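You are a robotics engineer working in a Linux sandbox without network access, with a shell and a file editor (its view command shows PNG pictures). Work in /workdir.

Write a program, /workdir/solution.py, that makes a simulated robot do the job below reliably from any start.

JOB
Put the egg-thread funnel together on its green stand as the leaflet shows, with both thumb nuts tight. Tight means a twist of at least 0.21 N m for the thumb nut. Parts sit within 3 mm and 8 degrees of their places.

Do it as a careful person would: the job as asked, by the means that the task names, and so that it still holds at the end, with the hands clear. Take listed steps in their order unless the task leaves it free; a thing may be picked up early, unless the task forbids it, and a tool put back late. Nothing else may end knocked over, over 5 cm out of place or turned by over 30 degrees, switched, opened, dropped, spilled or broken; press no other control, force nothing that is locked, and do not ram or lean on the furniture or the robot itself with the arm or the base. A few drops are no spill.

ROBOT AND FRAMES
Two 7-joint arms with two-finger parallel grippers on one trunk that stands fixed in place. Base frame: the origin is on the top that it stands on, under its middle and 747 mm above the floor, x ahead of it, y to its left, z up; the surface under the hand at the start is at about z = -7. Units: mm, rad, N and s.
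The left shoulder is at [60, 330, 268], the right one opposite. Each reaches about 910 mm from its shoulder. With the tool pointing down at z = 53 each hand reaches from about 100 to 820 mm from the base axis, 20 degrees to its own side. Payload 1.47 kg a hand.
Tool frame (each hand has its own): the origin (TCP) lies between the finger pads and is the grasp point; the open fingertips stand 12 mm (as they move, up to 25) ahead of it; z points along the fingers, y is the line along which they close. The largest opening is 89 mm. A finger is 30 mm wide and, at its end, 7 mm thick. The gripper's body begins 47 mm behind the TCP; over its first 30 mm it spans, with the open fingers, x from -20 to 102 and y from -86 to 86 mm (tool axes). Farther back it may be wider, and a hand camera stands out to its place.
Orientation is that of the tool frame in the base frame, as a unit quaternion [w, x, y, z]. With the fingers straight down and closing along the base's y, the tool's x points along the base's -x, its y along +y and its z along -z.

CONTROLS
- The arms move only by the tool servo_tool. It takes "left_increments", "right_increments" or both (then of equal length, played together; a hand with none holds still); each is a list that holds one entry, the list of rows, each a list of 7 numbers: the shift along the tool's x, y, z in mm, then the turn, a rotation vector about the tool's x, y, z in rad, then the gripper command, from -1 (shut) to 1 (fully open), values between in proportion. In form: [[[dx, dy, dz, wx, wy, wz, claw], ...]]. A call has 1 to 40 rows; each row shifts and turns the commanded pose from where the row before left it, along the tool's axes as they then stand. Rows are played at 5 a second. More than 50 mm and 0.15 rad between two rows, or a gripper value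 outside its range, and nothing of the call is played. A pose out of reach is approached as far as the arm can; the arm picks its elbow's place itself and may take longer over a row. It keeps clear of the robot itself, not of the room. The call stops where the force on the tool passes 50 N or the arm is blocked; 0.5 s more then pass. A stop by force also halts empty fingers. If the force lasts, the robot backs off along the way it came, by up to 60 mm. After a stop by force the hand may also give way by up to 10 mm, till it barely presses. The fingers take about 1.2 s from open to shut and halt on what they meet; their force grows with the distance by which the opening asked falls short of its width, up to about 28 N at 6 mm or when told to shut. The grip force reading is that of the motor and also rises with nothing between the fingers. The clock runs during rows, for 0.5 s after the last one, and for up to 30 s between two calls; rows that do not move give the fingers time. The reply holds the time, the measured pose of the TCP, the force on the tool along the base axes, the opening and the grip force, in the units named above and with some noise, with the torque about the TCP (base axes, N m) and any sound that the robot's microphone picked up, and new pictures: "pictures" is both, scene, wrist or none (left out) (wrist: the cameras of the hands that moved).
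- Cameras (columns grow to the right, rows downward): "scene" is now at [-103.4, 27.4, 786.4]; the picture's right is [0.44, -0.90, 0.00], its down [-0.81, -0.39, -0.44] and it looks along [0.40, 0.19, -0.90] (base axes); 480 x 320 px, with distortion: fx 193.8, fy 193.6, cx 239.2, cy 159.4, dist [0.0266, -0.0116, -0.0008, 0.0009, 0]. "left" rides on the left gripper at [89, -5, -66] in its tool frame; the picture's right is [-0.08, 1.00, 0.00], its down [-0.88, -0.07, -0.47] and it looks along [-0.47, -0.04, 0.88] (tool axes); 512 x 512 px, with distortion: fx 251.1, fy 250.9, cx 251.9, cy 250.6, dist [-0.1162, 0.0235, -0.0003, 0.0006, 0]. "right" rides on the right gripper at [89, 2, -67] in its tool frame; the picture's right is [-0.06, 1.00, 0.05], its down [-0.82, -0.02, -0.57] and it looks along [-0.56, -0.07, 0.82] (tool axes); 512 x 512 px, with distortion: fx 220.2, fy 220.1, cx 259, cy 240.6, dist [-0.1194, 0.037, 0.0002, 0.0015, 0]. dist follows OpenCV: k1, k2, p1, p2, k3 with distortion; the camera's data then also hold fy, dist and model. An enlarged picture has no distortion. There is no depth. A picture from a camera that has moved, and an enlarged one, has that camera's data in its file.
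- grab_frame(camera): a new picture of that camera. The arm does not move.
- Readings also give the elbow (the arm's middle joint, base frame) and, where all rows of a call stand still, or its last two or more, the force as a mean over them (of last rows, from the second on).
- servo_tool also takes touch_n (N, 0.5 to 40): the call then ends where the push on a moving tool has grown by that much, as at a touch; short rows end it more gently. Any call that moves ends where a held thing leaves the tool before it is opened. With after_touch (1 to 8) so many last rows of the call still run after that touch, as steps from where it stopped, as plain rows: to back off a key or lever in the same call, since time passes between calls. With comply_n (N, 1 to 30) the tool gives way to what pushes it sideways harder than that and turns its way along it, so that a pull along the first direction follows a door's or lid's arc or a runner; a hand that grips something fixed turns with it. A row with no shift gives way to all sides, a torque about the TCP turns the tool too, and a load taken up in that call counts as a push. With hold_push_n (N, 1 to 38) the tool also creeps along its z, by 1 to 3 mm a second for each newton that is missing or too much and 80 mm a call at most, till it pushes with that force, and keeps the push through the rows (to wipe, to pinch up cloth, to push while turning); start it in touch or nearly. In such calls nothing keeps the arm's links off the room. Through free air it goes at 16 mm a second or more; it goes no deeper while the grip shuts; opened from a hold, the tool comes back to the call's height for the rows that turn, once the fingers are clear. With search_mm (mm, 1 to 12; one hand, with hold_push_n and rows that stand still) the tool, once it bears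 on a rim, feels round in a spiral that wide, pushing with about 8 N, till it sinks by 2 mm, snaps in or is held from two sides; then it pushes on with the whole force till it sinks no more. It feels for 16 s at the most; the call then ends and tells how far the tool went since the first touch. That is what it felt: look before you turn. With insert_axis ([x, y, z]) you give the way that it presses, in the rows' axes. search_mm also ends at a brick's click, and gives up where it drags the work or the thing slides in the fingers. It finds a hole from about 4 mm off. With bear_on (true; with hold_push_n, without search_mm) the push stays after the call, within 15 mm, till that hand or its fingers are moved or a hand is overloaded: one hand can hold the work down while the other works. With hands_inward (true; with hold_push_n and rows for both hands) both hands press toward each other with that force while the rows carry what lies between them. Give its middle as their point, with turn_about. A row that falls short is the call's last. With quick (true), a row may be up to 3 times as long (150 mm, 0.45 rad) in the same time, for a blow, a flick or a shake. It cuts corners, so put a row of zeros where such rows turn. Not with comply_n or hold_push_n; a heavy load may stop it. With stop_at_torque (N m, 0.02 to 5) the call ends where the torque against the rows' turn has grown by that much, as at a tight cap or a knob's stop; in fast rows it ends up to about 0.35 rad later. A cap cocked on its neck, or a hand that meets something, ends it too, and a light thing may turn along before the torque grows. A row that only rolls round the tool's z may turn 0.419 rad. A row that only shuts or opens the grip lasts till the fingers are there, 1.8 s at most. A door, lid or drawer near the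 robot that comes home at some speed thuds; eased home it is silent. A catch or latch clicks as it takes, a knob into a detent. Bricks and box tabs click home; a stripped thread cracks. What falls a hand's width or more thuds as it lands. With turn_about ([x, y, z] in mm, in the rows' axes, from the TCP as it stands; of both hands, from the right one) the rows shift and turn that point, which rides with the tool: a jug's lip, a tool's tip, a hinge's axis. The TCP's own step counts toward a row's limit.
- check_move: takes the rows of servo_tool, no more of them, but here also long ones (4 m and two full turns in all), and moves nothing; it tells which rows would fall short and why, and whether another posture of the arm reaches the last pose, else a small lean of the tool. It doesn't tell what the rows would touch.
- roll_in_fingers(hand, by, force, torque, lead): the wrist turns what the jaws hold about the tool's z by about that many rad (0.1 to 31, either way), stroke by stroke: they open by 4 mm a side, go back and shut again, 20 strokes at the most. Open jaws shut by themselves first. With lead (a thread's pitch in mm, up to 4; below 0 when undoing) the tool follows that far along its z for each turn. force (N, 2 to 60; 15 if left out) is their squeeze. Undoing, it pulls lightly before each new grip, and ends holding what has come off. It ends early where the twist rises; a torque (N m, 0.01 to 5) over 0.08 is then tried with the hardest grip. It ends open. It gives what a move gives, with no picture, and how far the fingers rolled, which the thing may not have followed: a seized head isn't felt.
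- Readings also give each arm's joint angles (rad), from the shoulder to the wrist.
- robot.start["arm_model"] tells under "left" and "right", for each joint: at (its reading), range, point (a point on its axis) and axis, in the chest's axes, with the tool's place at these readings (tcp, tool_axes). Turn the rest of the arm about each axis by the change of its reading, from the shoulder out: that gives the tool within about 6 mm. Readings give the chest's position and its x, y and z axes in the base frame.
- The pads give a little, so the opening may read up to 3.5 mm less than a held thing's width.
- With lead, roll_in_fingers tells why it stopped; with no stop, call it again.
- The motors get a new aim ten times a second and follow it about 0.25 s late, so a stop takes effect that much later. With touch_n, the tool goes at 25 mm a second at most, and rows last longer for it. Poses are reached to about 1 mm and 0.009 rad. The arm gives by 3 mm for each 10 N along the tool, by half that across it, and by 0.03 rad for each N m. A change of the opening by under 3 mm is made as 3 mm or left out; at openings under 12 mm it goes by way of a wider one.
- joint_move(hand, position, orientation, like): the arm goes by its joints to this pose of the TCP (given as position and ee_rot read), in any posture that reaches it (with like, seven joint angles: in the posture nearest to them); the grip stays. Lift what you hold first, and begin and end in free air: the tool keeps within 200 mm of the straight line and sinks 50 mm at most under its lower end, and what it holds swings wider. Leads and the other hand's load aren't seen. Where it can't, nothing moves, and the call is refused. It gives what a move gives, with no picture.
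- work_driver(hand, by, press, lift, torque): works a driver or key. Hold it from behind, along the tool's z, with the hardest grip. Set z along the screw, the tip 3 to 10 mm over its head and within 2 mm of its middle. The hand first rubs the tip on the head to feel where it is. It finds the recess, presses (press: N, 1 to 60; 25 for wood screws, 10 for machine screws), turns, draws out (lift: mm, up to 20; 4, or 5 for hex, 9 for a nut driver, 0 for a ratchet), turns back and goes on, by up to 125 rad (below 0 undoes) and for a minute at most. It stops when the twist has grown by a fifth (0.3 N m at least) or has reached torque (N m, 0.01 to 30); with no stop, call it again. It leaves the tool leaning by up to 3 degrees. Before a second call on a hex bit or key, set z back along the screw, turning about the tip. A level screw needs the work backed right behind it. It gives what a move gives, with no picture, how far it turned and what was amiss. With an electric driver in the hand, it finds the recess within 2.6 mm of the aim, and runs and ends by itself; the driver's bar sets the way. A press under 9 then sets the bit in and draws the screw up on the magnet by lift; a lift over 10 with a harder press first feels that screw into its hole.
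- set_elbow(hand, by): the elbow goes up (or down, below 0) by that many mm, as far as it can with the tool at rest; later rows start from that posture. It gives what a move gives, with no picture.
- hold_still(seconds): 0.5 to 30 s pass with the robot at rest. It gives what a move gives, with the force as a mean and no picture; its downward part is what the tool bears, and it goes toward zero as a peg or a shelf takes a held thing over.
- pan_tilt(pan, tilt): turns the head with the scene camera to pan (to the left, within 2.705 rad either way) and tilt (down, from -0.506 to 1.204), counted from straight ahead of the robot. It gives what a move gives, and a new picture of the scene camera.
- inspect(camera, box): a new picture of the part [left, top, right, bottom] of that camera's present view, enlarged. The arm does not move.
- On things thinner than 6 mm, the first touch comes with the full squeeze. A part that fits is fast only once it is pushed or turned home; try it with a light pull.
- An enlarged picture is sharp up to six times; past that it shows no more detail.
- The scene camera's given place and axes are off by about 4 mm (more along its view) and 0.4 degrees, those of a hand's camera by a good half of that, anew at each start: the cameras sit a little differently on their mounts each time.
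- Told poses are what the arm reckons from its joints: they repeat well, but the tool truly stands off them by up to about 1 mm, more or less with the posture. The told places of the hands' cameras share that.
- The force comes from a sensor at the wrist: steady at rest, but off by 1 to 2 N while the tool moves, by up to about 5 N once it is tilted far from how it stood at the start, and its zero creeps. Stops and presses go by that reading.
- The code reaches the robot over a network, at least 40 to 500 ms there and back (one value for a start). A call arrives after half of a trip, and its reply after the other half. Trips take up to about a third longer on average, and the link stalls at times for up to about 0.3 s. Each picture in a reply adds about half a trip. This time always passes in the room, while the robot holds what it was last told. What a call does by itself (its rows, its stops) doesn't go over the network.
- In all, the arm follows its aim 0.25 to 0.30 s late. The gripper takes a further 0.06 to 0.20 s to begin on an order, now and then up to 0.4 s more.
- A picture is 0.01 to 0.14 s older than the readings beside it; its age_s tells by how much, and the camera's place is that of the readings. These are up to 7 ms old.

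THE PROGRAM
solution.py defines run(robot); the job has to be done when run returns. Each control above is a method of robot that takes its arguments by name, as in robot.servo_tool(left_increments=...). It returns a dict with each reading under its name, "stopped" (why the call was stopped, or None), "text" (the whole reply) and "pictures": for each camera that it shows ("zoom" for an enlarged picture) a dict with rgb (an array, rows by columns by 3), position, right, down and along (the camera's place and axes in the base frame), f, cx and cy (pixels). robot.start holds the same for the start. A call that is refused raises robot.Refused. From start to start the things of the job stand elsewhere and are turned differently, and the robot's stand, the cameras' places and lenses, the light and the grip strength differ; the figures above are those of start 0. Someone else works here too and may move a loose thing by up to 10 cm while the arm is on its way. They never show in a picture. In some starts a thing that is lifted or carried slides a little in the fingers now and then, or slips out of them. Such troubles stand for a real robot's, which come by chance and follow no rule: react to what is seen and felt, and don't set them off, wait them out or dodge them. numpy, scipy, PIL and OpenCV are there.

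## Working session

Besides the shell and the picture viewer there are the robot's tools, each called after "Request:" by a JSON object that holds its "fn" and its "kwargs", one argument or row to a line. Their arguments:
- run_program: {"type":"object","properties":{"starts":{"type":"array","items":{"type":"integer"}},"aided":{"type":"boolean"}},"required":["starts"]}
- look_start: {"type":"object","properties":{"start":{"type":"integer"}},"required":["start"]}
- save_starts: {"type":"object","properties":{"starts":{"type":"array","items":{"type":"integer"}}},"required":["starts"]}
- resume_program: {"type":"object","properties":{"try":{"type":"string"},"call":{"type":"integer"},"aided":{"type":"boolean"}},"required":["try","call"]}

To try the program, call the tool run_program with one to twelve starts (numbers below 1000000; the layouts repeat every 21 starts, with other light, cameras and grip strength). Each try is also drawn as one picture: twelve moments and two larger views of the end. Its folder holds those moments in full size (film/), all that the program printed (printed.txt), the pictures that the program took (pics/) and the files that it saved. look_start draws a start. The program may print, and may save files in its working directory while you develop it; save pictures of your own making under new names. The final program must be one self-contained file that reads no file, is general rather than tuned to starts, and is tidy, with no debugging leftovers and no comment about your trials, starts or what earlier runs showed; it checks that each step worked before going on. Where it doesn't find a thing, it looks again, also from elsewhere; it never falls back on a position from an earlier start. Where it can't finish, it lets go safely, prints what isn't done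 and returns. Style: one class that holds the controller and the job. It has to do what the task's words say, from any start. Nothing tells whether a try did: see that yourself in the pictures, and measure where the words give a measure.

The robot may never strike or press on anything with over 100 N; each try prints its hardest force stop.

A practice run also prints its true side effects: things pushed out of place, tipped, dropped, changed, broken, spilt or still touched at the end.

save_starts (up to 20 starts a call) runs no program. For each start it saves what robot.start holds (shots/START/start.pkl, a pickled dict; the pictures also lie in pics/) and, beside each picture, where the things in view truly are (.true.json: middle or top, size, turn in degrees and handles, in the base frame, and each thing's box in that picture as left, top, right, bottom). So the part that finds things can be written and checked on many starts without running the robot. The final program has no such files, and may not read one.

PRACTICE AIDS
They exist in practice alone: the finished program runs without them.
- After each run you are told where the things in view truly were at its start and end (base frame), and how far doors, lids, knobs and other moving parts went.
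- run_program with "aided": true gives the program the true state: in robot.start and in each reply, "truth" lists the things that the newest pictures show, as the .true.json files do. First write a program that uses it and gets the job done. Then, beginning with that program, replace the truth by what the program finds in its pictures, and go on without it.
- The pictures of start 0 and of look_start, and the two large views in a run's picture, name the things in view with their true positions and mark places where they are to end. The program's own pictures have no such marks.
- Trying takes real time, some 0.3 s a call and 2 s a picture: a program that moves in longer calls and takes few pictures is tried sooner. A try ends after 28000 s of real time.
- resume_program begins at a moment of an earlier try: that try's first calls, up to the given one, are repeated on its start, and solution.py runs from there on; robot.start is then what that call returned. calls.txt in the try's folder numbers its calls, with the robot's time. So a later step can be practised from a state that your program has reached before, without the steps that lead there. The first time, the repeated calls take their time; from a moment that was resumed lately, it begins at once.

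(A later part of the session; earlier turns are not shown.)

```bash
cd /workdir && cat src/f_motion.py
```

```text
class FunnelAssembler:
    """Drives the robot through the job. A step that goes wrong raises RuntimeError and is tried again."""

    def __init__(self, robot):
        self.robot = robot
        self.readings = dict(robot.start)
        self.random = np.random.default_rng(0)
        self.arms = {hand: self.make_arm(hand) for hand in HANDS}
        self.table = shift(300, 0, 0)
        self.things, self.lost = [], []
        self.surveyed = self.stand_in_doubt = False
        self.attempt, self.failures = None, []

    def make_arm(self, hand):
        tool = self.tool(hand)
        chain = make_chain(self.readings["arm_model"][hand], np.array(self.readings["chest position"]))
        camera = make_view(hand, self.readings["pictures"][hand])
        return SimpleNamespace(chain=chain, aim=tool, claw=1.0, load=None, grip=None, sure=False, way_out=None,
                               parks=None, park_balls=None, trail=[],
                               camera=camera, mount=inverse(tool) @ camera.eye, mount_error=shift())

    # Readings and plain moves

    def call(self, control, **arguments):
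        reply = getattr(self.robot, control)(**arguments)
        self.readings.update(reply)
        return reply

    def tool(self, hand):
        pose = shift(*self.readings[hand + "_position"])
        pose[:3, :3] = Rotation.from_quat(np.roll(self.readings[hand + "_ee_rot"], -1)).as_matrix()
        return pose

    def joints(self, hand):
        return np.array(self.readings[hand + "_joint angles"])

    def opening(self, hand):
        return self.readings[hand + "_grip_width"]

    def rows(self, hand, goal, step):
        """Rows that lead in a straight line from the commanded pose to the goal."""
        arm = self.arms[hand]
        change = inverse(arm.aim) @ goal
        offset, angle = change[:3, 3], turn_vector(change)
        count = int(np.clip(np.ceil(max(norm(offset) / step, norm(angle) / 0.14)), 1, 40))
        return [[*(offset @ turn(*angle * k / count)[:3, :3] / count).tolist(), *(angle / count).tolist(), arm.claw]
                for k in range(count)]

    def slide(self, hand, goal, step=20.0, **limit):
        """Moves the tool straight to the goal. Tells whether it got there rather than stopping at a force's limit."""
        reply = self.call("servo_tool", **{hand + "_increments": [self.rows(hand, goal, step)]}, **limit)
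        tool, why = self.tool(hand), reply["stopped"]
        error, turned = (tool - goal)[:3, 3], norm(turn_vector(inverse(goal) @ tool))
        self.arms[hand].aim = tool if why or norm(error) > 4 or turned > 0.05 else shift(*0.3 * error) @ goal
        if why and "changed by as much" not in why and "torque grew" not in why:
            raise RuntimeError(f"the {hand} hand was stopped: {why}")
        if norm(error) > 4 and not why:
            raise RuntimeError(f"the {hand} hand fell short")
        return not why

    def move_joints(self, hand, pose, joints):
        arm, orientation = self.arms[hand], np.roll(Rotation.from_matrix(pose[:3, :3]).as_quat(), 1)
        reply = self.call("joint_move", hand=hand, position=pose[:3, 3].tolist(), orientation=orientation.tolist(),
                          like=joints.tolist())
        arm.aim = self.tool(hand) if reply["stopped"] else pose
        if reply["stopped"]:
            raise RuntimeError(f"the {hand} arm was stopped: {reply['stopped']}")
        if unlike(arm.chain, self.joints(hand), joints)[0] > 0.5:
            raise RuntimeError(f"the {hand} arm took another posture")

    def set_opening(self, hand, width):
        arm = self.arms[hand]
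        arm.claw = float(np.clip(width / 44.4 - 1, -1, 1))
        self.call("servo_tool", **{hand + "_increments": [[[0.0] * 6 + [arm.claw]]]})

    # Keeping clear

    def solids(self, *but):
        """Everything that a hand may meet but the arms, as (shape, pose) pairs."""
        level = self.table[2, 3] if self.surveyed else 0.0
        fixed = [(MAST, shift()), (WALLS, self.table), (GROUND, shift(z=level))]
        fixed += [(ARM_FOOT, shift(*arm.chain.shoulder[:2])) for arm in self.arms.values()]
        held = [arm.load for arm in self.arms.values()]
        return fixed + [(thing.kind.shape, thing.pose) for thing in self.things
                        if not any(thing is other for other in (*but, *held))]

    def body(self, hand, joints=None):
        """Balls round a whole arm and its hand."""
        inner, outer, tool = arm_balls(self.arms[hand].chain, self.joints(hand) if joints is None else joints)
        tool = self.tool(hand) if joints is None else tool[0]
        return np.vstack([inner[0], outer[0], carried(tool, hand_balls(self.opening(hand)))])

    def gaps(self, hand, joints, balls, solids, other):
        """The clearance of each posture, with these balls on the tool and the other arm's balls where given."""
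        inner, outer, tool = arm_balls(self.arms[hand].chain, joints)
        far = np.concatenate([outer, carried(tool, balls)], 1)
        moving = np.concatenate([inner[:, 8:], far], 1)
        gaps = [clearance(moving, solids), ball_clearance(moving, other),
                ball_clearance(far[:, 10:], inner[:, :13]) + 5, ball_clearance(outer[:, 3:], inner[:, :13]) - 8]
        if not self.surveyed:
            gaps.append(np.min(far[..., 2] - far[..., 3], 1) - TALLEST)
        return np.min(gaps, 0)

    def tool_balls(self, hand):
        """Balls round a hand as it is and round what it holds."""
        arm = self.arms[hand]
        balls = [finger_balls(self.opening(hand))[::3], palm_balls(self.opening(hand))]
        if arm.load:
            balls.append(carried(arm.grip, as_balls(arm.load.kind)))
        return np.vstack(balls)

    def route(self, hand, goal, margin):
        """Postures that lead from the arm's present one to the goal through free air, or None.

        Trees of ways grow from both ends, first toward likely stops and then at random, till they meet.
        """
        chain, ends = self.arms[hand].chain, np.array([self.joints(hand), goal])
        room = self.tool_balls(hand), self.solids(), self.body(other_hand(hand))
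        end_gaps = self.gaps(hand, ends, *room)

        def advance(a, b):
            path = np.linspace(a, b, int(apart(a, b) / 0.04) + 2)
            need = np.minimum((end_gaps + 50 * apart(path[:, None], ends)).min(1) - 2, margin)
            free = self.gaps(hand, path, *room) >= need
            return b if free.all() else path[np.argmin(free) * 2 // 3]

        def grow(tree, target):
            way = min(tree, key=lambda way: apart(way[-1], target))
            tree.append(way + [advance(way[-1], target)])
            return tree[-1]

        def shortened(way):
            dense = way[:1] + [joints for a, b in zip(way, way[1:]) for joints in np.linspace(a, b, 4)[1:]]
            kept = [0]
            while kept[-1] < len(dense) - 1:
                kept.append(next(k for k in range(len(dense) - 1, 0, -1)
                                 if k == kept[-1] + 1 or advance(dense[kept[-1]], dense[k]) is dense[k]))
            return [dense[k] for k in kept]

        lifted = [nearest(chain, shift(z=rise) @ forward(chain, end)[3][0], end)
                  for rise in (50, 110, 180, 260) for end in ends]
        sweep, form, roll = grid(np.arange(-2.4, 1.7, 0.4), range(len(EASY_BENDS)), ends[:, 6])
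        easy = easy_postures(sweep, *EASY_BENDS[form].T, 0, roll)
        targets = [goal] + [joints for joints in lifted if joints is not None]
        distances = apart(easy[:, None], ends)
        targets += list(easy[np.argsort(distances @ [[1, 1, 3], [1, 3, 1]], 0)[:6].ravel()])
        targets += self.arms[hand].trail
        targets += list(np.clip(self.random.normal(np.tile(ends, (70, 1)), 0.6), *(0.95 * chain.limits.T)))
        trees = [[ends[0]]], [[ends[1]]]
        for target, side in product(targets, (1, -1)):
            first = grow(trees[::side][0], target)
            second = grow(trees[::side][1], first[-1])
            if first[-1] is second[-1]:
                way = (first + second[-2::-1])[::side]
                return shortened(shortened(way[::-1])[::-1])[1:]
        return None

    def hop(self, hand, joints, refusals=2):
        """Takes an arm straight to a posture by its joints, in halves where that is a long way or is refused."""
        arm, start = self.arms[hand], self.joints(hand)
        tools = forward(arm.chain, np.linspace(start, joints, 8))[3]
        turning, heights = norm(turn_vector(inverse(tools[:-1]) @ tools[1:])).sum(), tools[:, 2, 3]
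        if np.all(np.abs(joints - start) < LONGEST_HOP) and turning < 2.2 and heights.min() > heights[::7].min() - 35:
            try:
                return self.move_joints(hand, tools[-1], joints)
            except self.robot.Refused:
                refusals -= 1
        if refusals < 0:
            raise RuntimeError(f"the {hand} arm refuses its way")
        self.hop(hand, (start + joints) / 2, refusals)
        self.hop(hand, joints, refusals)

    def travel(self, hand, goal, may_clear=False):
        """Takes an arm to a posture through free air, if allowed after sending the other arm out of its way."""
        arm, stops = self.arms[hand], self.route(hand, goal, 25) or self.route(hand, goal, 10)
        if not stops and may_clear:
            self.travel(other_hand(hand), self.arms[other_hand(hand)].parks[0])
            return self.travel(hand, goal)
        if not stops:
            raise RuntimeError(f"no free way for the {hand} arm")
        for joints in stops:
            arm.trail = [self.joints(hand)] + arm.trail[:7]
            self.hop(hand, joints)

    def choose_parks(self):
        """Gives each arm postures of rest, first those that are turned as far to its own side as there is room."""
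        sweep, form = grid(np.arange(-2.4, 0.5, 0.2), range(3))
        choices = easy_postures(sweep, *EASY_BENDS[form].T)
        for hand, arm in self.arms.items():
            gaps = self.gaps(hand, choices, palm_balls(89), self.solids(), MAST_BALLS)
            order = np.argsort(3 * np.abs(sweep + 1.6) + form - np.minimum(gaps, 45))
            arm.parks = choices[order[:max(np.sum(gaps > 30), 1)]]
            inner, outer, tool = arm_balls(arm.chain, arm.parks)
            arm.park_balls = np.concatenate([inner, outer, carried(tool, palm_balls(89))], 1)

    def park_gaps(self, hand, joints):
        """How far each park of the other arm is from this one in all of these postures."""
        inner, outer, tool = arm_balls(self.arms[hand].chain, joints)
        busy = np.concatenate([inner, outer, carried(tool, palm_balls(60))], 1)
        return ball_clearance(self.arms[other_hand(hand)].park_balls, busy.reshape(-1, 4))

    def park(self, hand, gaps=0.0):
        """Sends an arm to the best of its parks, given their gaps from the other arm's work."""
        arm = self.arms[hand]
        there = unlike(arm.chain, arm.parks, self.joints(hand)) < 0.3
        merit = np.minimum(gaps, 80) + 4 * np.minimum(gaps, 30) - 0.5 * np.arange(len(arm.parks))
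        if not there[np.argmax(merit + 20 * there)]:
            self.travel(hand, arm.parks[np.argmax(merit)], may_clear=True)

    # Looking

    def view(self, camera, picture):
        balls = [self.body(hand)[:-2 if hand == camera else None] for hand in HANDS]
        loads = [(arm.load.kind.shape, self.tool(hand) @ arm.grip) for hand, arm in self.arms.items() if arm.load]
        view = make_view(camera, picture, np.vstack(balls + [MAST_BALLS]), loads)
        if camera in HANDS:
            view.eye = view.eye @ self.arms[camera].mount_error
        return view

    def look(self, hand, thing=None):
        """A view from a hand's camera, enlarged round a thing if one is given and it is small in the picture."""
        arm = self.arms[hand]
        if thing:
            arm.camera.eye = self.tool(hand) @ arm.mount
            uv = pixels(arm.camera, placed(thing.pose, skin(thing.kind.shape, 10)))
            side = max(1.8 * np.ptp(uv, axis=0).max(), 90)
            if side < 300:
                corner = np.clip((uv.min(0) + uv.max(0) - side) / 2, 0, arm.camera.size - side)
                reply = self.call("inspect", camera=hand, box=np.r_[corner, corner + side].astype(int).tolist())
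                return self.view(hand, reply["pictures"]["zoom"])
        return self.view(hand, self.call("grab_frame", camera=hand)["pictures"][hand])

    def find_table(self):
        pictures = [self.call("pan_tilt", pan=pan, tilt=1.1)["pictures"]["scene"] for pan in (-0.6, 0.6)]
        views = [self.view("scene", picture) for picture in pictures]
        for view in views:
            read_colours(view, self.table)
        found = search(TABLE, FLAT, views, shift(325), (225, 500), 1)
        if not found:
            raise RuntimeError("the table wasn't found")
        self.table = found[0][1] @ turn(z=np.pi * (found[0][1][0, 0] < 0))

    def outlooks(self, hand, spots):
        """Random postures high over the table, their cameras' places, and which of the spots each would show."""
        arm, other = self.arms[hand], self.body(other_hand(hand))
        spans = (-2.4, 1.7), (-1.1, 0.3), (1.3, 2.6), (-0.6, 0.6), (-2.8, 2.8)
        joints = easy_postures(*(self.random.uniform(*span, 900) for span in spans))
        joints = joints[self.gaps(hand, joints, self.tool_balls(hand), self.solids(), other) > 30]
        inner, outer, tools = arm_balls(arm.chain, joints)
        eyes, shows = tools @ arm.mount, []
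        for eye, balls in zip(eyes, np.concatenate([inner, outer], 1)):
            (x, y, z), way = local(eye, spots).T, eye[:3, 3] - spots
            shown = (np.abs(x) < 0.8 * z) & (np.abs(y + 0.3 * z) < 0.5 * z) & (norm(way) < 600)
            shown &= unit(way)[:, 2] > 0.72
            shown[shown] = ~behind_balls(eye[:3, 3], spots[shown], np.vstack([balls, other[:27], MAST_BALLS]), 8)
            shown[shown] = in_the_open(spots[shown], eye[:3, 3], self.screens())
            shows.append(shown)
        return joints, eyes[:, :3, 3], np.array(shows)

    def tour(self, spots, thing=None):
        """Views from above, so chosen that the spots show from two sides, and enlarged round a thing if given."""
        worth, views = np.full(len(spots), 3.0), []
        for hand in HANDS:
            wanted = (spots[:, 1] > 0) | (hand == "right")
            if wanted @ worth <= 27:
                continue
            self.park(other_hand(hand))
            joints, eyes, shows = self.outlooks(hand, spots)
            shows &= wanted
            while (shows @ worth).max() > 27:
                best = np.argmax(shows @ worth / (3 + apart(joints, self.joints(hand))))
                seen = shows[best].copy()
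                shows[norm(eyes - eyes[best]) < 120] &= ~seen
                with suppress(RuntimeError):
                    self.travel(hand, joints[best])
                    views.append(self.look(hand, thing))
                    worth[seen] //= 3
        return views

    def survey(self, area, radius):
        """Views of the part of the table that is within reach and in an area."""
        x, y = grid(np.linspace(-390, 390, 27), np.linspace(-625, 625, 43))
        spots = placed(self.table, np.c_[x, y, 0 * x + 8])
        reach = np.min([norm((spots - arm.chain.shoulder)[:, :2]) for arm in self.arms.values()], 0)
        spots = spots[(reach < 680) & (reach > 65) & (norm(local(area, spots)) < radius)]
        for _ in range(7):
            spots[clearance(np.pad(spots, ((0, 0), (0, 1)))[:, None], self.screens()) < 0, 2] += 10
        return self.tour(spots)
```

```bash
cd /workdir && cat src/h_plan.py src/z_run.py dev/dbg.py dev/x_tumble.py dev/mkres.py
```

```text
    # Planning

    def columns(self):
        """The room round the arms' columns that the robot keeps the hands out of."""
        return [(ARM_COLUMN, shift(*arm.chain.shoulder[:2])) for arm in self.arms.values()]

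    def misgivings(self, tools, *hands):
        """How often something has gone wrong for these hands at these tool poses; with another turn it counts less."""
        return sum((norm((tools - pose)[..., :3, 3]) < 30)
                   * np.where(norm((tools - pose)[..., :3, :3]).max(-1) < 0.25, 1, 0.3)
                   for hand, pose in self.failures if hand in hands)

    def stance(self, hand, path, solids):
        """The easiest clear postures along a straight path of tool poses and their cost, or None."""
        chain = self.arms[hand].chain
        joints = postures(chain, path[0])
        joints = joints[np.argsort(strain(chain, joints))[:60]]
        if not len(joints):
            return None
        room = palm_balls(60)[6:], solids, self.arms[other_hand(hand)].park_balls[0, :8]
        gaps = self.gaps(hand, joints, *room)
        costs = strain(chain, joints) + 15 / np.maximum(gaps, 1)
        handicap = max(norm(path[0, :2, 3] - chain.shoulder[:2]) - 420, 0) / 100
        handicap += 2 * self.misgivings(path[0], hand) ** 2
        for first in joints[np.argsort(costs + 1000 * (gaps < 6))[:min(np.sum(gaps >= 6), 9):3]]:
            way = [first]
            for pose in path[1:]:
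                way.append(nearest(chain, pose, way[-1]) if way[-1] is not None else None)
            if way[-1] is not None and np.abs(np.diff(way, axis=0)).max() < 0.5:
                way = np.array(way)
                gap = min(self.gaps(hand, way, *room).min(), self.park_gaps(hand, way).max() - 14)
                if gap >= 6:
                    return way, strain(chain, way).max() + 15 / gap + handicap + 3 * max(1.1 - way[:, 3].min(), 0)
        return None

    def grips(self, thing, skew):
        """Cost, tool pose and opening of each grip that has room at a thing, with the hand turned askew to it."""
        grip, near = thing.kind.grip, self.solids(thing) + self.columns()
        poses, costs = holds(grip)
        point = placed(thing.pose, grip.heights[0] * UP)[0]
        tools = shift(*point) @ turn(z=skew) @ shift(*-point) @ thing.pose @ poses
        fits = clearance(carried(poses, finger_balls(grip.width + 1)), [(thing.kind.shape, FLAT)]) > -0.5
        fits &= (tools[:, 2, 2] < -0.35) & (np.abs(tools[:, 2, 1]) < 0.3)
        if not fits.any():
            return []
        choices, tools, costs = [], tools[fits], (costs + 2 * self.misgivings(tools, *HANDS))[fits] + 6 * abs(skew)
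        for play, cost in ((16, 0), (8, 1.5), (28, 1.5), (44, 2))[:4 if skew else 2]:
            balls = carried(tools, gripping_balls(grip.width + play, grip.width))
            fingers = carried(tools, finger_balls(grip.width + play))
            clear = (clearance(balls, near) > 1.2) & (clearance(fingers, [(thing.kind.shape, thing.pose)]) > 2.5)
            total = costs + cost + 5 / np.maximum(clearance(balls, near[:2] + near[3:]), 1)
            choices += [(total[i], tools[i], grip.width + play) for i in np.flatnonzero(clear)]
        return sorted(choices, key=lambda choice: choice[0])

    def grasps(self, thing):
        """Ways to pick a thing up, roughly the best first."""
        solids = self.solids(thing)
        for cost, tool, opening in (choice for skew in thing.kind.grip.skews for choice in self.grips(thing, skew)):
            hold, balls = inverse(thing.pose) @ tool, gripping_balls(opening, thing.kind.grip.width)
            load = carried(inverse(hold), as_balls(thing.kind))
            for way in HOVER * unit(np.array([UP, UP - tool[:3, 2], -tool[:3, 2]])):
                path = shift(*np.outer(way, np.linspace(0, 1, 10))) @ tool
                if (clearance(carried(path[1:], balls), solids + self.columns()).min() > 2
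                        and clearance(carried(path[1:], load), solids).min() > -1.5):
                    for hand in HANDS:
                        found = self.stance(hand, path[::3], solids)
                        if found:
                            yield Move(hand, hold, thing.pose, opening, way, found[0], cost + found[1])
                    break

    def stroke(self, hand, joints, way=1):
        """How far an arm can roll its hand from a posture, to turn a nut down (1) or up (-1), with room to spare."""
        chain, angles, palm = self.arms[hand].chain, np.arange(-0.2, STROKE + 0.25, 0.1), palm_balls(46)
        rolled = joints + np.outer(way * chain.side * angles, np.eye(7)[6])
        free = self.gaps(hand, rolled, palm, self.solids(), MAST_BALLS) > 6
        free &= clearance(carried(forward(chain, rolled)[3], palm), self.columns()) > 4
        free &= np.abs(rolled[:, 6]) < chain.limits[6, 1] - 0.3
        return angles[np.cumprod(free[1:]).sum() * free[0]] - 0.2

    def placing(self, thing, hand, hold, seats, entry, drop):
        """The best way to bring a thing that is held like this down to one of these seats, or None."""
        grip, solids = thing.kind.grip, self.solids(thing)
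        opening = grip.width + (6 if thing.kind is SPOUT else 14)
        balls, near = gripping_balls(opening, grip.squeezed or grip.width), solids + self.columns()
        rises, best = np.arange(0, drop + 0.1, 1.5), None
        for seat in seats:
            clear = clearance(carried(shift(z=rises) @ seat @ hold, balls), near) > 0.7
            rise = rises[np.argmax(clear)]
            path = shift(z=np.linspace(rise, entry + CLEAR, 7)) @ seat @ hold
            if clear.any() and clearance(carried(path, balls), near).min() > 0.5:
                found = self.stance(hand, path[::3], solids)
                cost = found and found[1] + rise / 6 + 0.1 * found[0][0, 6] ** 2
                if found and entry and thing.kind is NUT:
                    cost += 3 * (STROKE - self.stroke(hand, found[0][0]))
                if found and (best is None or cost < best.cost):
                    best = Move(hand, hold, seat, opening, rise * UP, found[0], cost)
        return best

    def seating(self, thing, hand, hold, step):
        """The best way to seat a part that is held like this, or None. A nut must lie on the tool's axis."""
        if step.kind is NUT and (hold[2, 2] > -0.995 or norm(hold[:2, 3]) > 3):
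            return None
        yaws = np.linspace(0, 2 * np.pi, 16 if is_round(step.kind) else 2, False)
        seats = self.of_kind(step.host)[0].pose @ step.seat @ turn(z=yaws)
        return self.placing(thing, hand, hold, seats, step.entry, step.drop)

    def direct_grasp(self, thing, step, choices=4):
        """The best way to pick a part up from which it can go straight to its seat, or None."""
        plans = []
        for grasp in islice(self.grasps(thing), 60):
            seating = self.seating(thing, grasp.hand, grasp.hold, step)
            if seating:
                plans.append(grasp._replace(cost=grasp.cost + seating.cost))
            if len(plans) == choices:
                break
        return min(plans, key=lambda plan: plan.cost, default=None)

    def free_spots(self, *but):
        """Poses on the table that are far from everything and easy to reach, the best first."""
        x, y = grid(np.arange(-360, 361, 30), np.arange(-570, 571, 30))
        spots = self.table @ shift(x, y)
        room = clearance(carried(spots, np.array([(0, 0, 10, 0)])), self.solids(*but)[:2] + self.screens(*but), 130)
        reach = np.array([norm((spots[:, :3, 3] - arm.chain.shoulder)[:, :2]) for arm in self.arms.values()])
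        merit = room - 0.5 * np.abs(reach.min(0) - 370) - 0.2 * np.maximum(reach.max(0) - 650, 0)
        chosen = []
        for i in np.argsort(-merit)[:300]:
            if room[i] > 45 and all(norm((spots[i] - spot)[:3, 3]) > 100 for spot in chosen):
                chosen.append(spots[i])
        return chosen[:9]

    def laying_down(self, thing, hand, hold, step=None):
        """A way to lay a held thing on the table, or None.

        With a step it has to allow a new grip that serves the step; without one, the thing may lie on another face.
        """
        solids, held_at, best = self.solids(thing), thing.pose, None
        for tried, (rest, spot) in enumerate(product(thing.kind.rests[:1 if step else 3], self.free_spots(thing))):
            rolls = turn(z=np.linspace(0, 2 * np.pi, 8 if rest[2, 2] < 0.9 else 1, False))
            poses = spot @ turn(z=np.linspace(0, 2 * np.pi, 8, False)) @ rest
            poses = poses[clearance(carried(poses, as_balls(thing.kind)), solids[:2] + solids[3:]) > 20]
            moves = filter(None, (self.placing(thing, hand, hold, pose @ rolls, 0, 4) for pose in poses))
            for move in sorted(moves, key=lambda move: move.cost)[:4]:
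                thing.pose = levelled(thing.kind, move.pose)
                grasp = self.direct_grasp(thing, step, 2) if step else move
                thing.pose = held_at
                if grasp and (best is None or move.cost + grasp.cost < best.cost):
                    best = move._replace(cost=move.cost + grasp.cost)
            if best and (best.cost < 9 or tried >= 4):
                break
        return best

    def plan_grasp(self, thing, step):
        """A way to pick a part up, for its seat if that is easy enough and else for laying it down anew, or None."""
        grasp = self.direct_grasp(thing, step)
        if grasp is None or grasp.cost > 10:
            others = sorted(islice(self.grasps(thing), 8), key=lambda move: move.cost)
            for purpose, other in product((step,) if grasp else (step, None), others):
                worth_it = grasp is None or other.cost < grasp.cost - 7
                if worth_it and self.laying_down(thing, other.hand, other.hold, purpose):
                    return other
        return grasp

    def prods(self, thing, opening, count=4000):
        """Those of so many random tool poses in which a fingertip would cut into a thing but nothing else."""
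        yaw, pitch, roll = (self.random.uniform(*span, count) for span in ((0, 2 * np.pi), (-0.3, 1.3), (-0.6, 0.6)))
        tools = turn(z=yaw) @ turn(x=np.pi + roll) @ turn(y=pitch)
        corners = placed(tools, np.array(grid((-15, 15), (-opening / 2 - 4, opening / 2 + 4), fingertip(opening))).T)
        spots = self.random.normal(self.random.choice(placed(thing.pose, skin(thing.kind.shape, 12)), count), 5)
        spots[:, 2] = lowest(thing) + 2 + self.random.exponential(3, count)
        tools = shift(*(spots - corners[np.arange(count), corners[..., 2].argmin(1)]).T) @ tools
        tools = tools[clearance(carried(tools, finger_balls(opening)), [(thing.kind.shape, thing.pose)], 0.0) < -3]
        return tools[clearance(carried(tools, hand_balls(opening)), self.solids(thing) + self.columns(), 2.0) > 1]

    def pushes(self, thing, opening):
        """Tool poses beside a thing with level shifts that push it, first in the directions with the most room."""
        near, own, balls = self.solids(thing) + self.columns(), [(thing.kind.shape, thing.pose)], hand_balls(opening)
        rims = carried(shift(z=3) @ thing.pose, as_balls(thing.kind))
        prods = np.concatenate([self.prods(thing, opening)[:200] for _ in range(15)])
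        aheads = turn(z=self.random.uniform(0, 1) + np.linspace(0, 2 * np.pi, 40, False))[:, :3, 0]
        aheads = aheads[np.all(np.abs(local(self.table, middle(thing) + 130 * aheads)[:, :2]) < WHOLE_TABLE, 1)]
        tracks = shift(*(aheads.T[..., None] * np.arange(0, 250, 7)))
        rooms = clearance(carried(tracks, rims), near[:2] + near[3:])
        prospects = np.max(rooms + 6 * np.minimum.accumulate(rooms, 1) - np.arange(tracks.shape[1]), 1)
        for track in tracks[np.argsort(-prospects)[:8 + thing.tries], :11]:
            tools = np.concatenate([inverse(back) @ prods for back in track[1:4]])
            tools = tools[clearance(carried(tools, finger_balls(opening)), own, 3.0) > 1.5]
            for tool in tools[clearance(carried(tools, balls), near, 2.0) > 1][:30]:
                steps = np.cumprod(clearance(carried(track @ tool, balls), near, 2.0) > 1).sum()
                if steps > 4:
                    yield tool, track[steps - 1]

    def plan_push(self, thing, opening):
        """A way to reach in beside a thing that has no room for a grip, and the shift that pushes it out."""
        for tool, push in self.pushes(thing, opening):
            way = -HOVER * tool[:3, 2]
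            path = shift(*np.outer(way, np.linspace(0, 1, 10))) @ tool
            if clearance(carried(path, hand_balls(opening)), self.solids() + self.columns()).min() > 1:
                for hand in HANDS:
                    found = self.stance(hand, np.array([push @ tool, *path[::3]]), self.solids(thing))
                    if found and found[1] < 8:
                        return Move(hand, inverse(thing.pose) @ tool, thing.pose, opening, way, *found), push
        raise RuntimeError(f"no grip for the {thing.kind.name}")


def run(robot):
    FunnelAssembler(robot).assemble()


def run(robot):
    import pickle,time,traceback,copy,sys
    np.set_printoptions(precision=1,suppress=True,linewidth=200)
    RES=globals().get('RESUME')
    if RES:
        robot.start.update({k:v for k,v in RES['start'].items() if k not in robot.start or k=='pictures'})
    job=FunnelAssembler(robot); truth={}; log=open('log.txt','w'); n=[RES['n'] if RES else 0]; shots=[0]; fits=[]; allviews=[]
    NAME={'funnel':'copper funnel','spout':'brass spout','sieve':'yolk sieve','lid':'funnel lid','stand':'funnel stand'}
    def say(*a): print(n[0],*a,file=log,flush=True)
    call=job.call; hops=[]
    def spy(control,**a):
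        before=job.joints(a['hand']) if 'hand' in a else None
        try: r=call(control,**a)
        except robot.Refused as e: say('  REFUSED',control,str(e)[:150]); raise
        n[0]+=1
        if r.get('truth') is not None and r.get('pictures'): truth['now']=r['truth']
        if r.get('stopped') and 'changed by as much' not in r['stopped']: say('  STOP',control,r['stopped'][:200])
        if control=='joint_move': hops.append((n[0],a['hand'],before,a['like'],job.joints(a['hand'])))
        if control=='roll_in_fingers': say('  roll [',a['by'],r.get('fingers rolled'),r.get('strokes'),']',job.tool(a['hand'])[:3,3],job.joints(a['hand']),'w',job.opening(a['hand']),r[a['hand']+'_wrist_torque'])
        for line in (r.get('text') or '').split('\n'):
            if 'out of reach' in line: say('  SHORT',line[:250])
            if 'sound' in line or 'heard' in line or 'microphone' in line: say('  SOUND',line[:150])
        return r
    job.call=spy
    def err(th):
        tr=[t for t in truth.get('now',[]) if t['name']==NAME.get(th.kind.name,th.kind.name)]
        if not tr: return ''
        t=min(tr,key=lambda t:norm(middle(th)-t['centre']))
        return 'err %s tilt %.1f/%s'%(middle(th)-t['centre'],np.degrees(np.arccos(min(th.pose[2,2],1))),t['tilt'])
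    view=job.view
    def spy_view(camera,picture):
        v=view(camera,picture); v.file=shots[0]; shots[0]+=1; v.truth=truth.get('now'); v.n=n[0]
        allviews.append(dict({k:x for k,x in vars(v).items() if k not in('tone','hue','free','loads')},loads=[(plain_shape(sh),P) for sh,P in v.loads])); return v
    job.view=spy_view
    def plain_shape(sh): return [tuple(b) for b in sh]
    def state():
        idx=lambda t:next(i for i,o in enumerate(job.things) if o is t)
        return dict(things=[(t.kind.name,t.pose.copy(),t.seated,t.tries) for t in job.things],lost=[(t.kind.name,t.pose.copy()) for t in job.lost],failures=list(job.failures),table=job.table.copy(),readings={k:v for k,v in job.readings.items() if k not in('pictures','truth','text')},
          arms={h:dict(aim=a.aim,claw=a.claw,grip=a.grip,sure=a.sure,load=idx(a.load) if a.load else None,mount=a.mount,mount_error=a.mount_error,way_out=a.way_out) for h,a in job.arms.items()},truth=truth.get('now'))
    states={}
    plain=globals()['fit']; plain_best=globals()['best_fit']
    def note(who,before,th,views,scene,slack,rest,spreads=None):
        fits.append(dict(n=n[0],who=who,name=th.kind.name,shape=plain_shape(th.kind.shape),before=before,after=th.pose.copy(),support=th.support,scene=[(plain_shape(sh),P) for sh,P in scene],slack=slack,spreads=spreads,rest=rest,
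            views=[dict({k:x for k,x in vars(v).items() if k not in('tone','hue','free','loads')},loads=[(plain_shape(sh),P) for sh,P in v.loads]) for v in views]))
        if who!='candidates': say('  fit',who,th.kind.name,'sup %.2f'%th.support,'moved',middle(th)-middle(make_thing(th.kind,before)),np.degrees(turn_vector(th.pose@inverse(before))),err(th))
    def spy_fit(things,views,scene,slack,spreads,*a,**k):
        before=things[0].pose.copy(); r=plain(things,views,scene,slack,spreads,*a,**k); who=sys._getframe(1).f_code.co_name
        if job.surveyed and len(things)==1 and who!='best_fit': note(who,before,things[0],views,scene,slack,a,spreads)
        return r
    def spy_best(kind,poses,views,scene,slack,*a,**k):
        th=plain_best(kind,poses,views,scene,slack,*a,**k); note(sys._getframe(1).f_code.co_name,poses[0],th,views,scene,slack,a); return th
    globals()['fit']=spy_fit; globals()['best_fit']=spy_best
    def wrap(name,info):
        f=getattr(job,name)
        def g(*a,**k):
            say(name,info(*a),'t %.0f'%job.readings['clock']); states[(n[0],name)]=state()
            try: return f(*a,**k)
            except RuntimeError as e:
                if name in('do_step','take_stock','leave'): say('  ERROR',e); states[(n[0],'error')]=state()
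                raise
        setattr(job,name,g)
    pit=lambda T:'p%.0f'%np.degrees(np.arcsin(np.clip(T[2,0],-1,1)))
    wrap('pick',lambda t,g:'%s %s %s %s c%.1f w%.0f'%(t.kind.name,middle(t),g.hand,pit(t.pose@g.hold),g.cost,g.opening))
    wrap('push',lambda t,m,p:'%s %s %s %s w%.0f by %s'%(t.kind.name,middle(t),m.hand,(t.pose@m.hold)[:3,2],m.opening,p[:3,3]))
    wrap('seat',lambda m,s:'%s %s ^%.0f'%(s.kind.name,pit(m.pose@m.hold),m.way[2]))
    wrap('lay_down',lambda h,s=None:h)
    wrap('feel_table',lambda:job.table[2,3])
    wrap('take_stock',lambda:'')
    wrap('leave',lambda h:h)
    wrap('find_again',lambda k,p=None:k.name)
    wrap('find_assembly',lambda:'')
    ch=job.check_hold
    def spy_hold(h):
        if job.arms[h].load.kind is GASKET: say('  hold w %.1f f %.1f'%(job.opening(h),job.readings[h+'_finger_force']))
        ch(h)
    job.check_hold=spy_hold
    ad=job.adopt
    def spy_adopt(c,k):
        r=ad(c,k)
        if job.surveyed: say('  adopt',[('%.2f'%a,middle(t).round().tolist(),any(t is x for x in r)) for a,t in sorted(c,key=lambda p:-p[0])[:4]],[err(t) for t in r])
        return r
    job.adopt=spy_adopt
    fa=job.find_again; misses=[0]
    def spy_find(*a):
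        k=len(job.things); fa(*a); misses[0]+=len(job.things)==k
        if misses[0]>=2: raise KeyError('dev stop: not found twice')
    job.find_again=spy_find
    sl=job.slide
    strokes=[0]
    def spy_slide(h,goal,step=20.0,**k):
        r=sl(h,goal,step,**k)
        if 'stop_at_torque' in k:
            strokes[0]+=1
            if not r or strokes[0]%8==1: say('  roll [',strokes[0],r,job.tool(h)[:3,3],job.joints(h),job.readings[h+'_ft_force'],job.readings[h+'_wrist_torque'])
            if not r: strokes[0]=0
        if sys._getframe(1).f_code.co_name=='tighten': say('  tighten',job.readings[h+'_wrist_torque'])
        if k.get('touch_n')==3: say('  lower left %.1f'%(job.tool(h)-goal)[2,3],r,job.readings[h+'_ft_force'],job.readings[h+'_wrist_torque'])
        return r
    job.slide=spy_slide
    wrap('calibrate',lambda *a:'%.1f %d things'%(job.table[2,3],len(job.things)))
    wrap('do_step',lambda s:s.kind.name)
    wrap('let_go',lambda h,o:'w %.1f f %.1f z %.1f'%(job.opening(h),job.readings[h+'_finger_force'],(job.tool(h)@job.arms[h].grip)[2,3]-job.table[2,3]))
    if RES:
        K={k.name:k for k in INVENTORY}; S=RES['state']; job.table=S['table']; job.surveyed=True; job.choose_parks(); job.failures=S['failures']
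        for name,P,seated,tries in S['things']:
            t=make_thing(K[name],P); t.seated=seated; t.tries=min(tries,1); job.things.append(t)
        job.lost=[make_thing(K[name],P) for name,P in S['lost']]
        for h,a in S['arms'].items():
            vars(job.arms[h]).update(a); job.arms[h].load=None if a['load'] is None else job.things[a['load']]
        job.take_stock=lambda:True
        del STEPS[:sum(t.seated for t in job.things)]
        if RES.get('steps'): del STEPS[RES['steps']:]
    try:
        if RES and RES.get('code'): exec(RES['code'],dict(globals(),job=job,say=say,robot=robot,truth=truth))
        else: job.assemble()
    except Exception: print(traceback.format_exc()[-1500:]); say(traceback.format_exc())
    start={k:v for k,v in robot.start.items() if k in('arm_model','chest position')}
    start['pictures']={h:{k:(v if k!='rgb' else v.shape) for k,v in robot.start['pictures'][h].items()} for h in HANDS}
    pickle.dump(dict(views=allviews,hops=hops,states=states,fits=fits,start=start),open('dbg.pkl','wb'))
    print('calls',n[0],'clock',job.readings['clock'])
rng=np.random.default_rng(globals().get('SEED',1))
def true_of(kind):
    for pan in (-0.5,0.5,0):
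        r=job.call('pan_tilt',pan=pan,tilt=1.1); job.view('scene',r['pictures']['scene'])
        ts=[t for t in r['truth'] if t['name']==kind.name and all(norm(middle(o)-t['centre'])>8 for o in job.of_kind(kind))]
        if ts: return ts[0]
for step in STEPS[:2]:
    for k in range(6):
        for _ in range(6):
            if not any(a.load for a in job.arms.values()): job.persist(job.do_step,step,rounds=1)
        h=[h for h in HANDS if job.arms[h].load][0]; arm=job.arms[h]; thing=arm.load
        m=job.laying_down(thing,h,inverse(arm.grip)); job.go_to(m)
        a=rng.uniform(0,6.28); d=np.array([np.cos(a),np.sin(a),0]); T=arm.aim
        T=shift(*T[:3,3]+50*UP)@turn(*rng.normal(0,0.3,2),0)@shift(*-T[:3,3])@T; at=T[:3,3]
        with suppress(RuntimeError): job.slide(h,shift(*-50*d)@T,30)
        rows=job.rows(h,shift(*30*d)@T,20); arm.claw=42/44.4-1
        for r in rows[1:]: r[6]=arm.claw
        job.call('servo_tool',**{h+'_increments':[rows]}); arm.aim=job.tool(h); arm.load=None
        job.things=[t for t in job.things if t is not thing]; thing.pose=job.tool(h)@arm.grip; job.lost.append(thing)
        job.call('hold_still',seconds=2); job.park(h)
        t=true_of(NUT); say('DROP',k,'from',at,'->',t and (t['centre'],t['tilt']))
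        if t is None or t['tilt']>8: break
    say('RESULT',job.persist(job.do_step,step,rounds=40))
# usage: mkres.py run n [steps | code.py]  -> solution.py that resumes from the state logged at call n
import sys,pickle,base64,glob,os,numpy as np
run,n=sys.argv[1],int(sys.argv[2]); D=pickle.load(open(f'/workdir/runs/{run}/dbg.pkl','rb'))
keys=[k for k in D['states'] if k[0]==n]; key=([k for k in keys if k[1]=='do_step'] or keys)[0]; print(key)
S=dict(D['states'][key]); S.pop('truth'); R=dict(n=n,state=S,start=D['start'])
if len(sys.argv)>3:
    if sys.argv[3].isdigit(): R['steps']=int(sys.argv[3])
    else: R['code']=open(sys.argv[3]).read()
open('/tmp/res.py','w').write('\n\nimport pickle,base64\nRESUME=pickle.loads(base64.b64decode(%r))\nfor _p in RESUME["start"]["pictures"].values(): _p["rgb"]=np.zeros(_p["rgb"],np.uint8)\n'%base64.b64encode(pickle.dumps(R)))
os.system('python /workdir/src/build.py /tmp/res.py /workdir/dev/dbg.py')
```

```bash
cd /workdir && cat dev/replay.py | head -60; ls runs | tr '\n' ' '; grep -h "fit find_again" runs/0[23]*/log.txt | cut -c1-200 | tail -70
```

```text
exec(open('/workdir/dev/fake.py').read())
from PIL import Image
K={k.name:k for k in INVENTORY}
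def load_run(run): return pickle.load(open(f'/workdir/runs/{run}/dbg.pkl','rb'))
def job_at(run,key):
    D=load_run(run); S=D['states'][key]; s=int(run.split('start')[1].split('_')[0])%21
    f=Fake(s if s<20 else 0); f.st.update(S['readings']); job=FunnelAssembler(f); job.readings.update(S['readings']); job.table=S['table']; job.surveyed=True; job.choose_parks()
    for n,P,seated,failed in S['things']:
        t=make_thing(K[n],P); t.seated=seated; t.tries=failed; job.things.append(t)
    for h,a in S['arms'].items():
        vars(job.arms[h]).update(a); job.arms[h].load=None if a['load'] is None else job.things[a['load']]
    job.failures=S.get('failures',[]); job.truth=S['truth']; return job
def bands(sh): return [Band(*b) for b in sh]
def get_view(run,m):
    v=SimpleNamespace(**m); v.loads=[(bands(sh),P) for sh,P in m['loads']]
    v.rgb=np.asarray(Image.open(sorted(glob.glob(f'/workdir/runs/{run}/pics/*.png'),key=lambda f:int(os.path.basename(f).split('_')[0]))[len(glob.glob(f'/workdir/runs/{run}/pics/000_*.png'))+m['file']]).convert('RGB'))
    v.tone=make_view(v.camera,dict(rgb=v.rgb,position=[0,0,0],right=[1,0,0],down=[0,1,0],along=[0,0,1],f=1,cx=0,cy=0)).tone; v.hue=v.free=None; return v
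def get_fit(run,F):
    return K[F['name']]._replace(shape=bands(F['shape'])),[get_view(run,m) for m in F['views']],[(bands(sh),P) for sh,P in F['scene']]
def overlay(v,kind,pose,scene,col=(0,255,255),im=None,gain=1.3):
    im=np.clip(v.rgb[:,:,::-1]*gain,0,255).astype(np.uint8) if im is None else im
    im=np.ascontiguousarray(im); draw(im,v,visible_edges(v,make_thing(kind,pose),scene)[0],col,r=0.9); return im
def json_views(run,job,lo,hi):
    out=[]
    for f in sorted(glob.glob(f'/workdir/runs/{run}/pics/*.json')):
        n,cam=os.path.basename(f)[:-5].split('_')
        if lo<=int(n)<=hi and cam in HANDS:
            p=json.load(open(f)); p['rgb']=np.asarray(Image.open(f[:-4]+'png').convert('RGB')); a=job.arms[cam]
            v=make_view(cam,p); v.balls=np.vstack([carried(v.eye@inverse(a.mount),hand_balls(30))[:-2],MAST_BALLS]+[job.body(h)[:8] for h in HANDS]); v.eye=v.eye@a.mount_error; v.rgb=p['rgb']; v.n=int(n); out.append(v)
    return out
002_start1 003_start1 004_start1 006_start1 007_start1 008_start1 009_start1 010_start1 011_start10 011_start14 012_start0 012_start1 012_start2 012_start3 012_start4 012_start5 012_start6 012_start7 012_start8 012_start9 013_start10 013_start11 013_start12 013_start13 013_start14 013_start15 013_start16 013_start17 013_start18 013_start19 014_start1 014_start2 014_start5 014_start9 015_start1 015_start2 015_start5 015_start9 016_start9 017_start9 018_start9 019_start1 019_start2 019_start5 019_start9 020_start2 021_start9 022_start9 023_start9 024_start5 025_start0 025_start17 025_start19 025_start7 026_start9 027_start17 027_start19 027_start7 028_start0 028_start1 028_start10 028_start7 030_start1 031_start10 032_start10 033_start10 034_start1 034_start11 034_start13 034_start14 034_start16 034_start3 035_start14 036_start1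 037_start14 038_start11 323   fit find_again spout sup 0.23 moved [-0.1 -0.3 -3. ] [ 0.3 -0.1  4.1] err [-2.9  5.8 -3.6] tilt 79.4/79
327   fit find_again spout sup 0.20 moved [-9.4 -3.5 -0.6] [ 1.  -5.3  2.1] err [21.6 -0.6 18.8] tilt 11.0/79
331   fit find_again spout sup 0.21 moved [-11.8 -23.5   1.1] [ -1.    0.5 -90. ] err [-112.5  -30.1  -83.2] tilt 80.4/0
335   fit find_again spout sup 0.17 moved [ 1.6 -0.5 -0.2] [ 0.5 -2.2  0.9] err [-113.1  -29.5  -84.2] tilt 82.8/0
339   fit find_again spout sup 0.18 moved [-3.8 -2.1 -1.8] [-4.4  4.1  2.1] err [ 13.6  48.8 -51.8] tilt 10.4/0
393   fit find_again spout sup 0.59 moved [ 0.1 -1.2 -1.3] [ 0.2  0.2 -2.6] err [ 0.2  0.  -2.3] tilt 79.5/79
413   fit find_again spout sup 0.57 moved [0.1 0.4 0.7] [ 0.   0.1 -0.7] err [-0.5  0.9  0.1] tilt 79.4/79
437   fit find_again spout sup 0.64 moved [ 0.1  0.9 -1.3] [-0.3  0.7  1.7] err [ 0.5  1.1 -2.4] tilt 80.1/79
459   fit find_again spout sup 0.44 moved [ 0.3 -0.7  4.6] [-0.1  0.4  1.4] err [ 1.  -0.4  3.8] tilt 79.7/79
463   fit find_again spout sup 0.27 moved [ 8.2  9.  -6.3] [-6.5 -8.6 56.2] err [29.5 -2.3  2.3] tilt 90.0/79
467   fit find_again spout sup 0.21 moved [-1.3  1.5  3.8] [-0.2 -0.2  5.2] err [54.1 -5.9 37.7] tilt 83.1/79
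471   fit find_again spout sup 0.37 moved [-4.   4.1 -8.2] [ 2.1 -3.5  2.2] err [-90.6 121.7  -4.7] tilt 84.1/79
475   fit find_again spout sup 0.25 moved [ 1.2  0.3 -5.9] [8.5 2.7 3.3] err [-99.7  -7.  -86. ] tilt 90.8/0
539   fit find_again spout sup 0.56 moved [0.3 1.6 2.9] [-0.2 -1.1  0.8] err [1.  1.9 2.6] tilt 78.2/79
573   fit find_again spout sup 0.55 moved [ 1.6  0.6 -1.1] [-0.5 -4.   1.2] err [ 1.8  1.1 -2.2] tilt 75.3/79
608   fit find_again spout sup 0.62 moved [-0.3  2.3 -0.4] [-0.2 -1.7  4.1] err [ 0.2  1.3 -0.8] tilt 77.7/79
630   fit find_again spout sup 0.72 moved [1.8 0.8 1.2] [-0.2  0.9  0.5] err [ 0.3  0.5 -0.7] tilt 80.3/79
348   fit find_again thumb nut sup 0.62 moved [-1.3  0.7 -1.9] [ 1.5 -1.  -0. ] err [-1.4 -1.  -2.4] tilt 1.8/0
494   fit find_again thumb nut sup 0.56 moved [0.5 2.7 6.6] [-0.8 -2.9  0. ] err [-0.5  1.1  2.8] tilt 2.9/0
520   fit find_again thumb nut sup 0.57 moved [-0.7 -0.4  3.1] [-0.9  0.1  0. ] err [-0.8 -0.3  1.6] tilt 0.6/0
557   fit find_again thumb nut sup 0.60 moved [-0.5  0.9  3. ] [ 1.6  1.3 -0. ] err [0.  0.  2.8] tilt 1.6/0
303   fit find_again gasket sup 0.77 moved [-0.   1.1  0.1] [ 0.9 -0.1  0. ] err [ 0.   1.3 -2.3] tilt 0.6/0
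196   fit find_again spout sup 0.52 moved [-0.1  0.7  3.2] [-0.9  0.3  1.7] err [ 0.2 -0.2  1.7] tilt 78.4/79
363   fit find_again thumb nut sup 0.60 moved [0.2 1.2 1.8] [ 0.  -1.3 -0. ] err [ 0.4  0.3 -0.1] tilt 2.0/0
443   fit find_again thumb nut sup 0.59 moved [1.4 0.8 0.6] [ 0.8  1.9 -0. ] err [ 0.8  0.3 -0.2] tilt 1.0/0
471   fit find_again thumb nut sup 0.58 moved [-0.9 -0.1  2.3] [-0.8 -0.5  0. ] err [ 0.4 -0.5  1.1] tilt 1.2/0
511   fit find_again thumb nut sup 0.59 moved [ 0.8 -2.1 -0.9] [-25.5 -48.4  53. ] err [0.9 0.2 1.7] tilt 1.2/0
372   fit find_again thumb nut sup 0.52 moved [ 0.3 -1.5  0.5] [-0.7 -1.   2.2] err [-0.1 -0.5 -0.6] tilt 51.2/52
522   fit find_again thumb nut sup 0.52 moved [-0.8 -0.3 -4.3] [  61.7 -164.3  -10.3] 
601   fit find_again thumb nut sup 0.39 moved [ 0.4 -0.2 -2.2] [ 44.  -17.5   1.7] err [ 1.9  2.6 -4.3] tilt 4.8/80
606   fit find_again thumb nut sup 0.47 moved [ 0.1 -0.9 -2.8] [-0.3 -2.3  0.1] err [-58.6 -74.7  -0.8] tilt 2.6/80
610   fit find_again thumb nut sup 0.19 moved [ 9.3 -4.1 -5.8] [  46.9 -105.1  -99.1] err [-147.3  -86.3    0.8] tilt 3.9/80
615   fit find_again thumb nut sup 0.28 moved [-0.3 -0.9 -0.2] [-1.4  0.1 -0.3] err [-100.3  -66.2   -2.5] tilt 53.5/80
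619   fit find_again thumb nut sup 0.22 moved [0.1 1.5 1.9] [1. 3. 0.] err [-107.2  111.6 -101.3] tilt 3.2/0
676   fit find_again thumb nut sup 0.31 moved [2.1 0.8 1.2] [ 5.7 -3.7  0.5] err [4.7 4.9 0.6] tilt 96.8/80
681   fit find_again thumb nut sup 0.25 moved [-3.1 18.9  1.4] [ 0.2 -0.6  0.6] err [  16.5 -148.4 -106.6] tilt 89.4/0
686   fit find_again thumb nut sup 0.26 moved [ 1.3 -1.4 -0.3] [ 0.1 -1.  -3.4] err [248.  492.1  60.7] tilt 89.7/80
691   fit find_again thumb nut sup 0.06 moved [-3.   2.1 -2.5] [ 0.1  0.6 -0. ] err [-109.4 -452.5 -107.5] tilt 1.6/0
696   fit find_again thumb nut sup 0.16 moved [-2.5  2.6 12.1] [  -3.1  -18.9 -153.6] err [-239.8 -217.5    3.5] tilt 75.0/0
745   fit find_again thumb nut sup 0.31 moved [-0.2 -2.4 -0.1] [ 0.3 -2.5  4.7] err [ 0.7  0.6 -1.4] tilt 50.2/80
750   fit find_again thumb nut sup 0.10 moved [-2.6  1.7  0.3] [ 0.4 -5.1  3. ] err [ -97.6 -511.5 -101.4] tilt 53.7/0
755   fit find_again thumb nut sup 0.21 moved [ 1.7 -3.7  0.7] [-1.2 11.4  1.9] err [  76.6 -214.1 -106.7] tilt 78.6/0
762   fit find_again thumb nut sup 0.18 moved [-0.5  0.7 -0.4] [-2.5 14.7  2. ] err [451.2 116.9  44.5] tilt 75.2/0
766   fit find_again thumb nut sup 0.19 moved [ 1.4 -0.1 -0.4] [ 2.9 -0.  -0.1] err [-232.8   92.7 -104.4] tilt 3.0/0
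```

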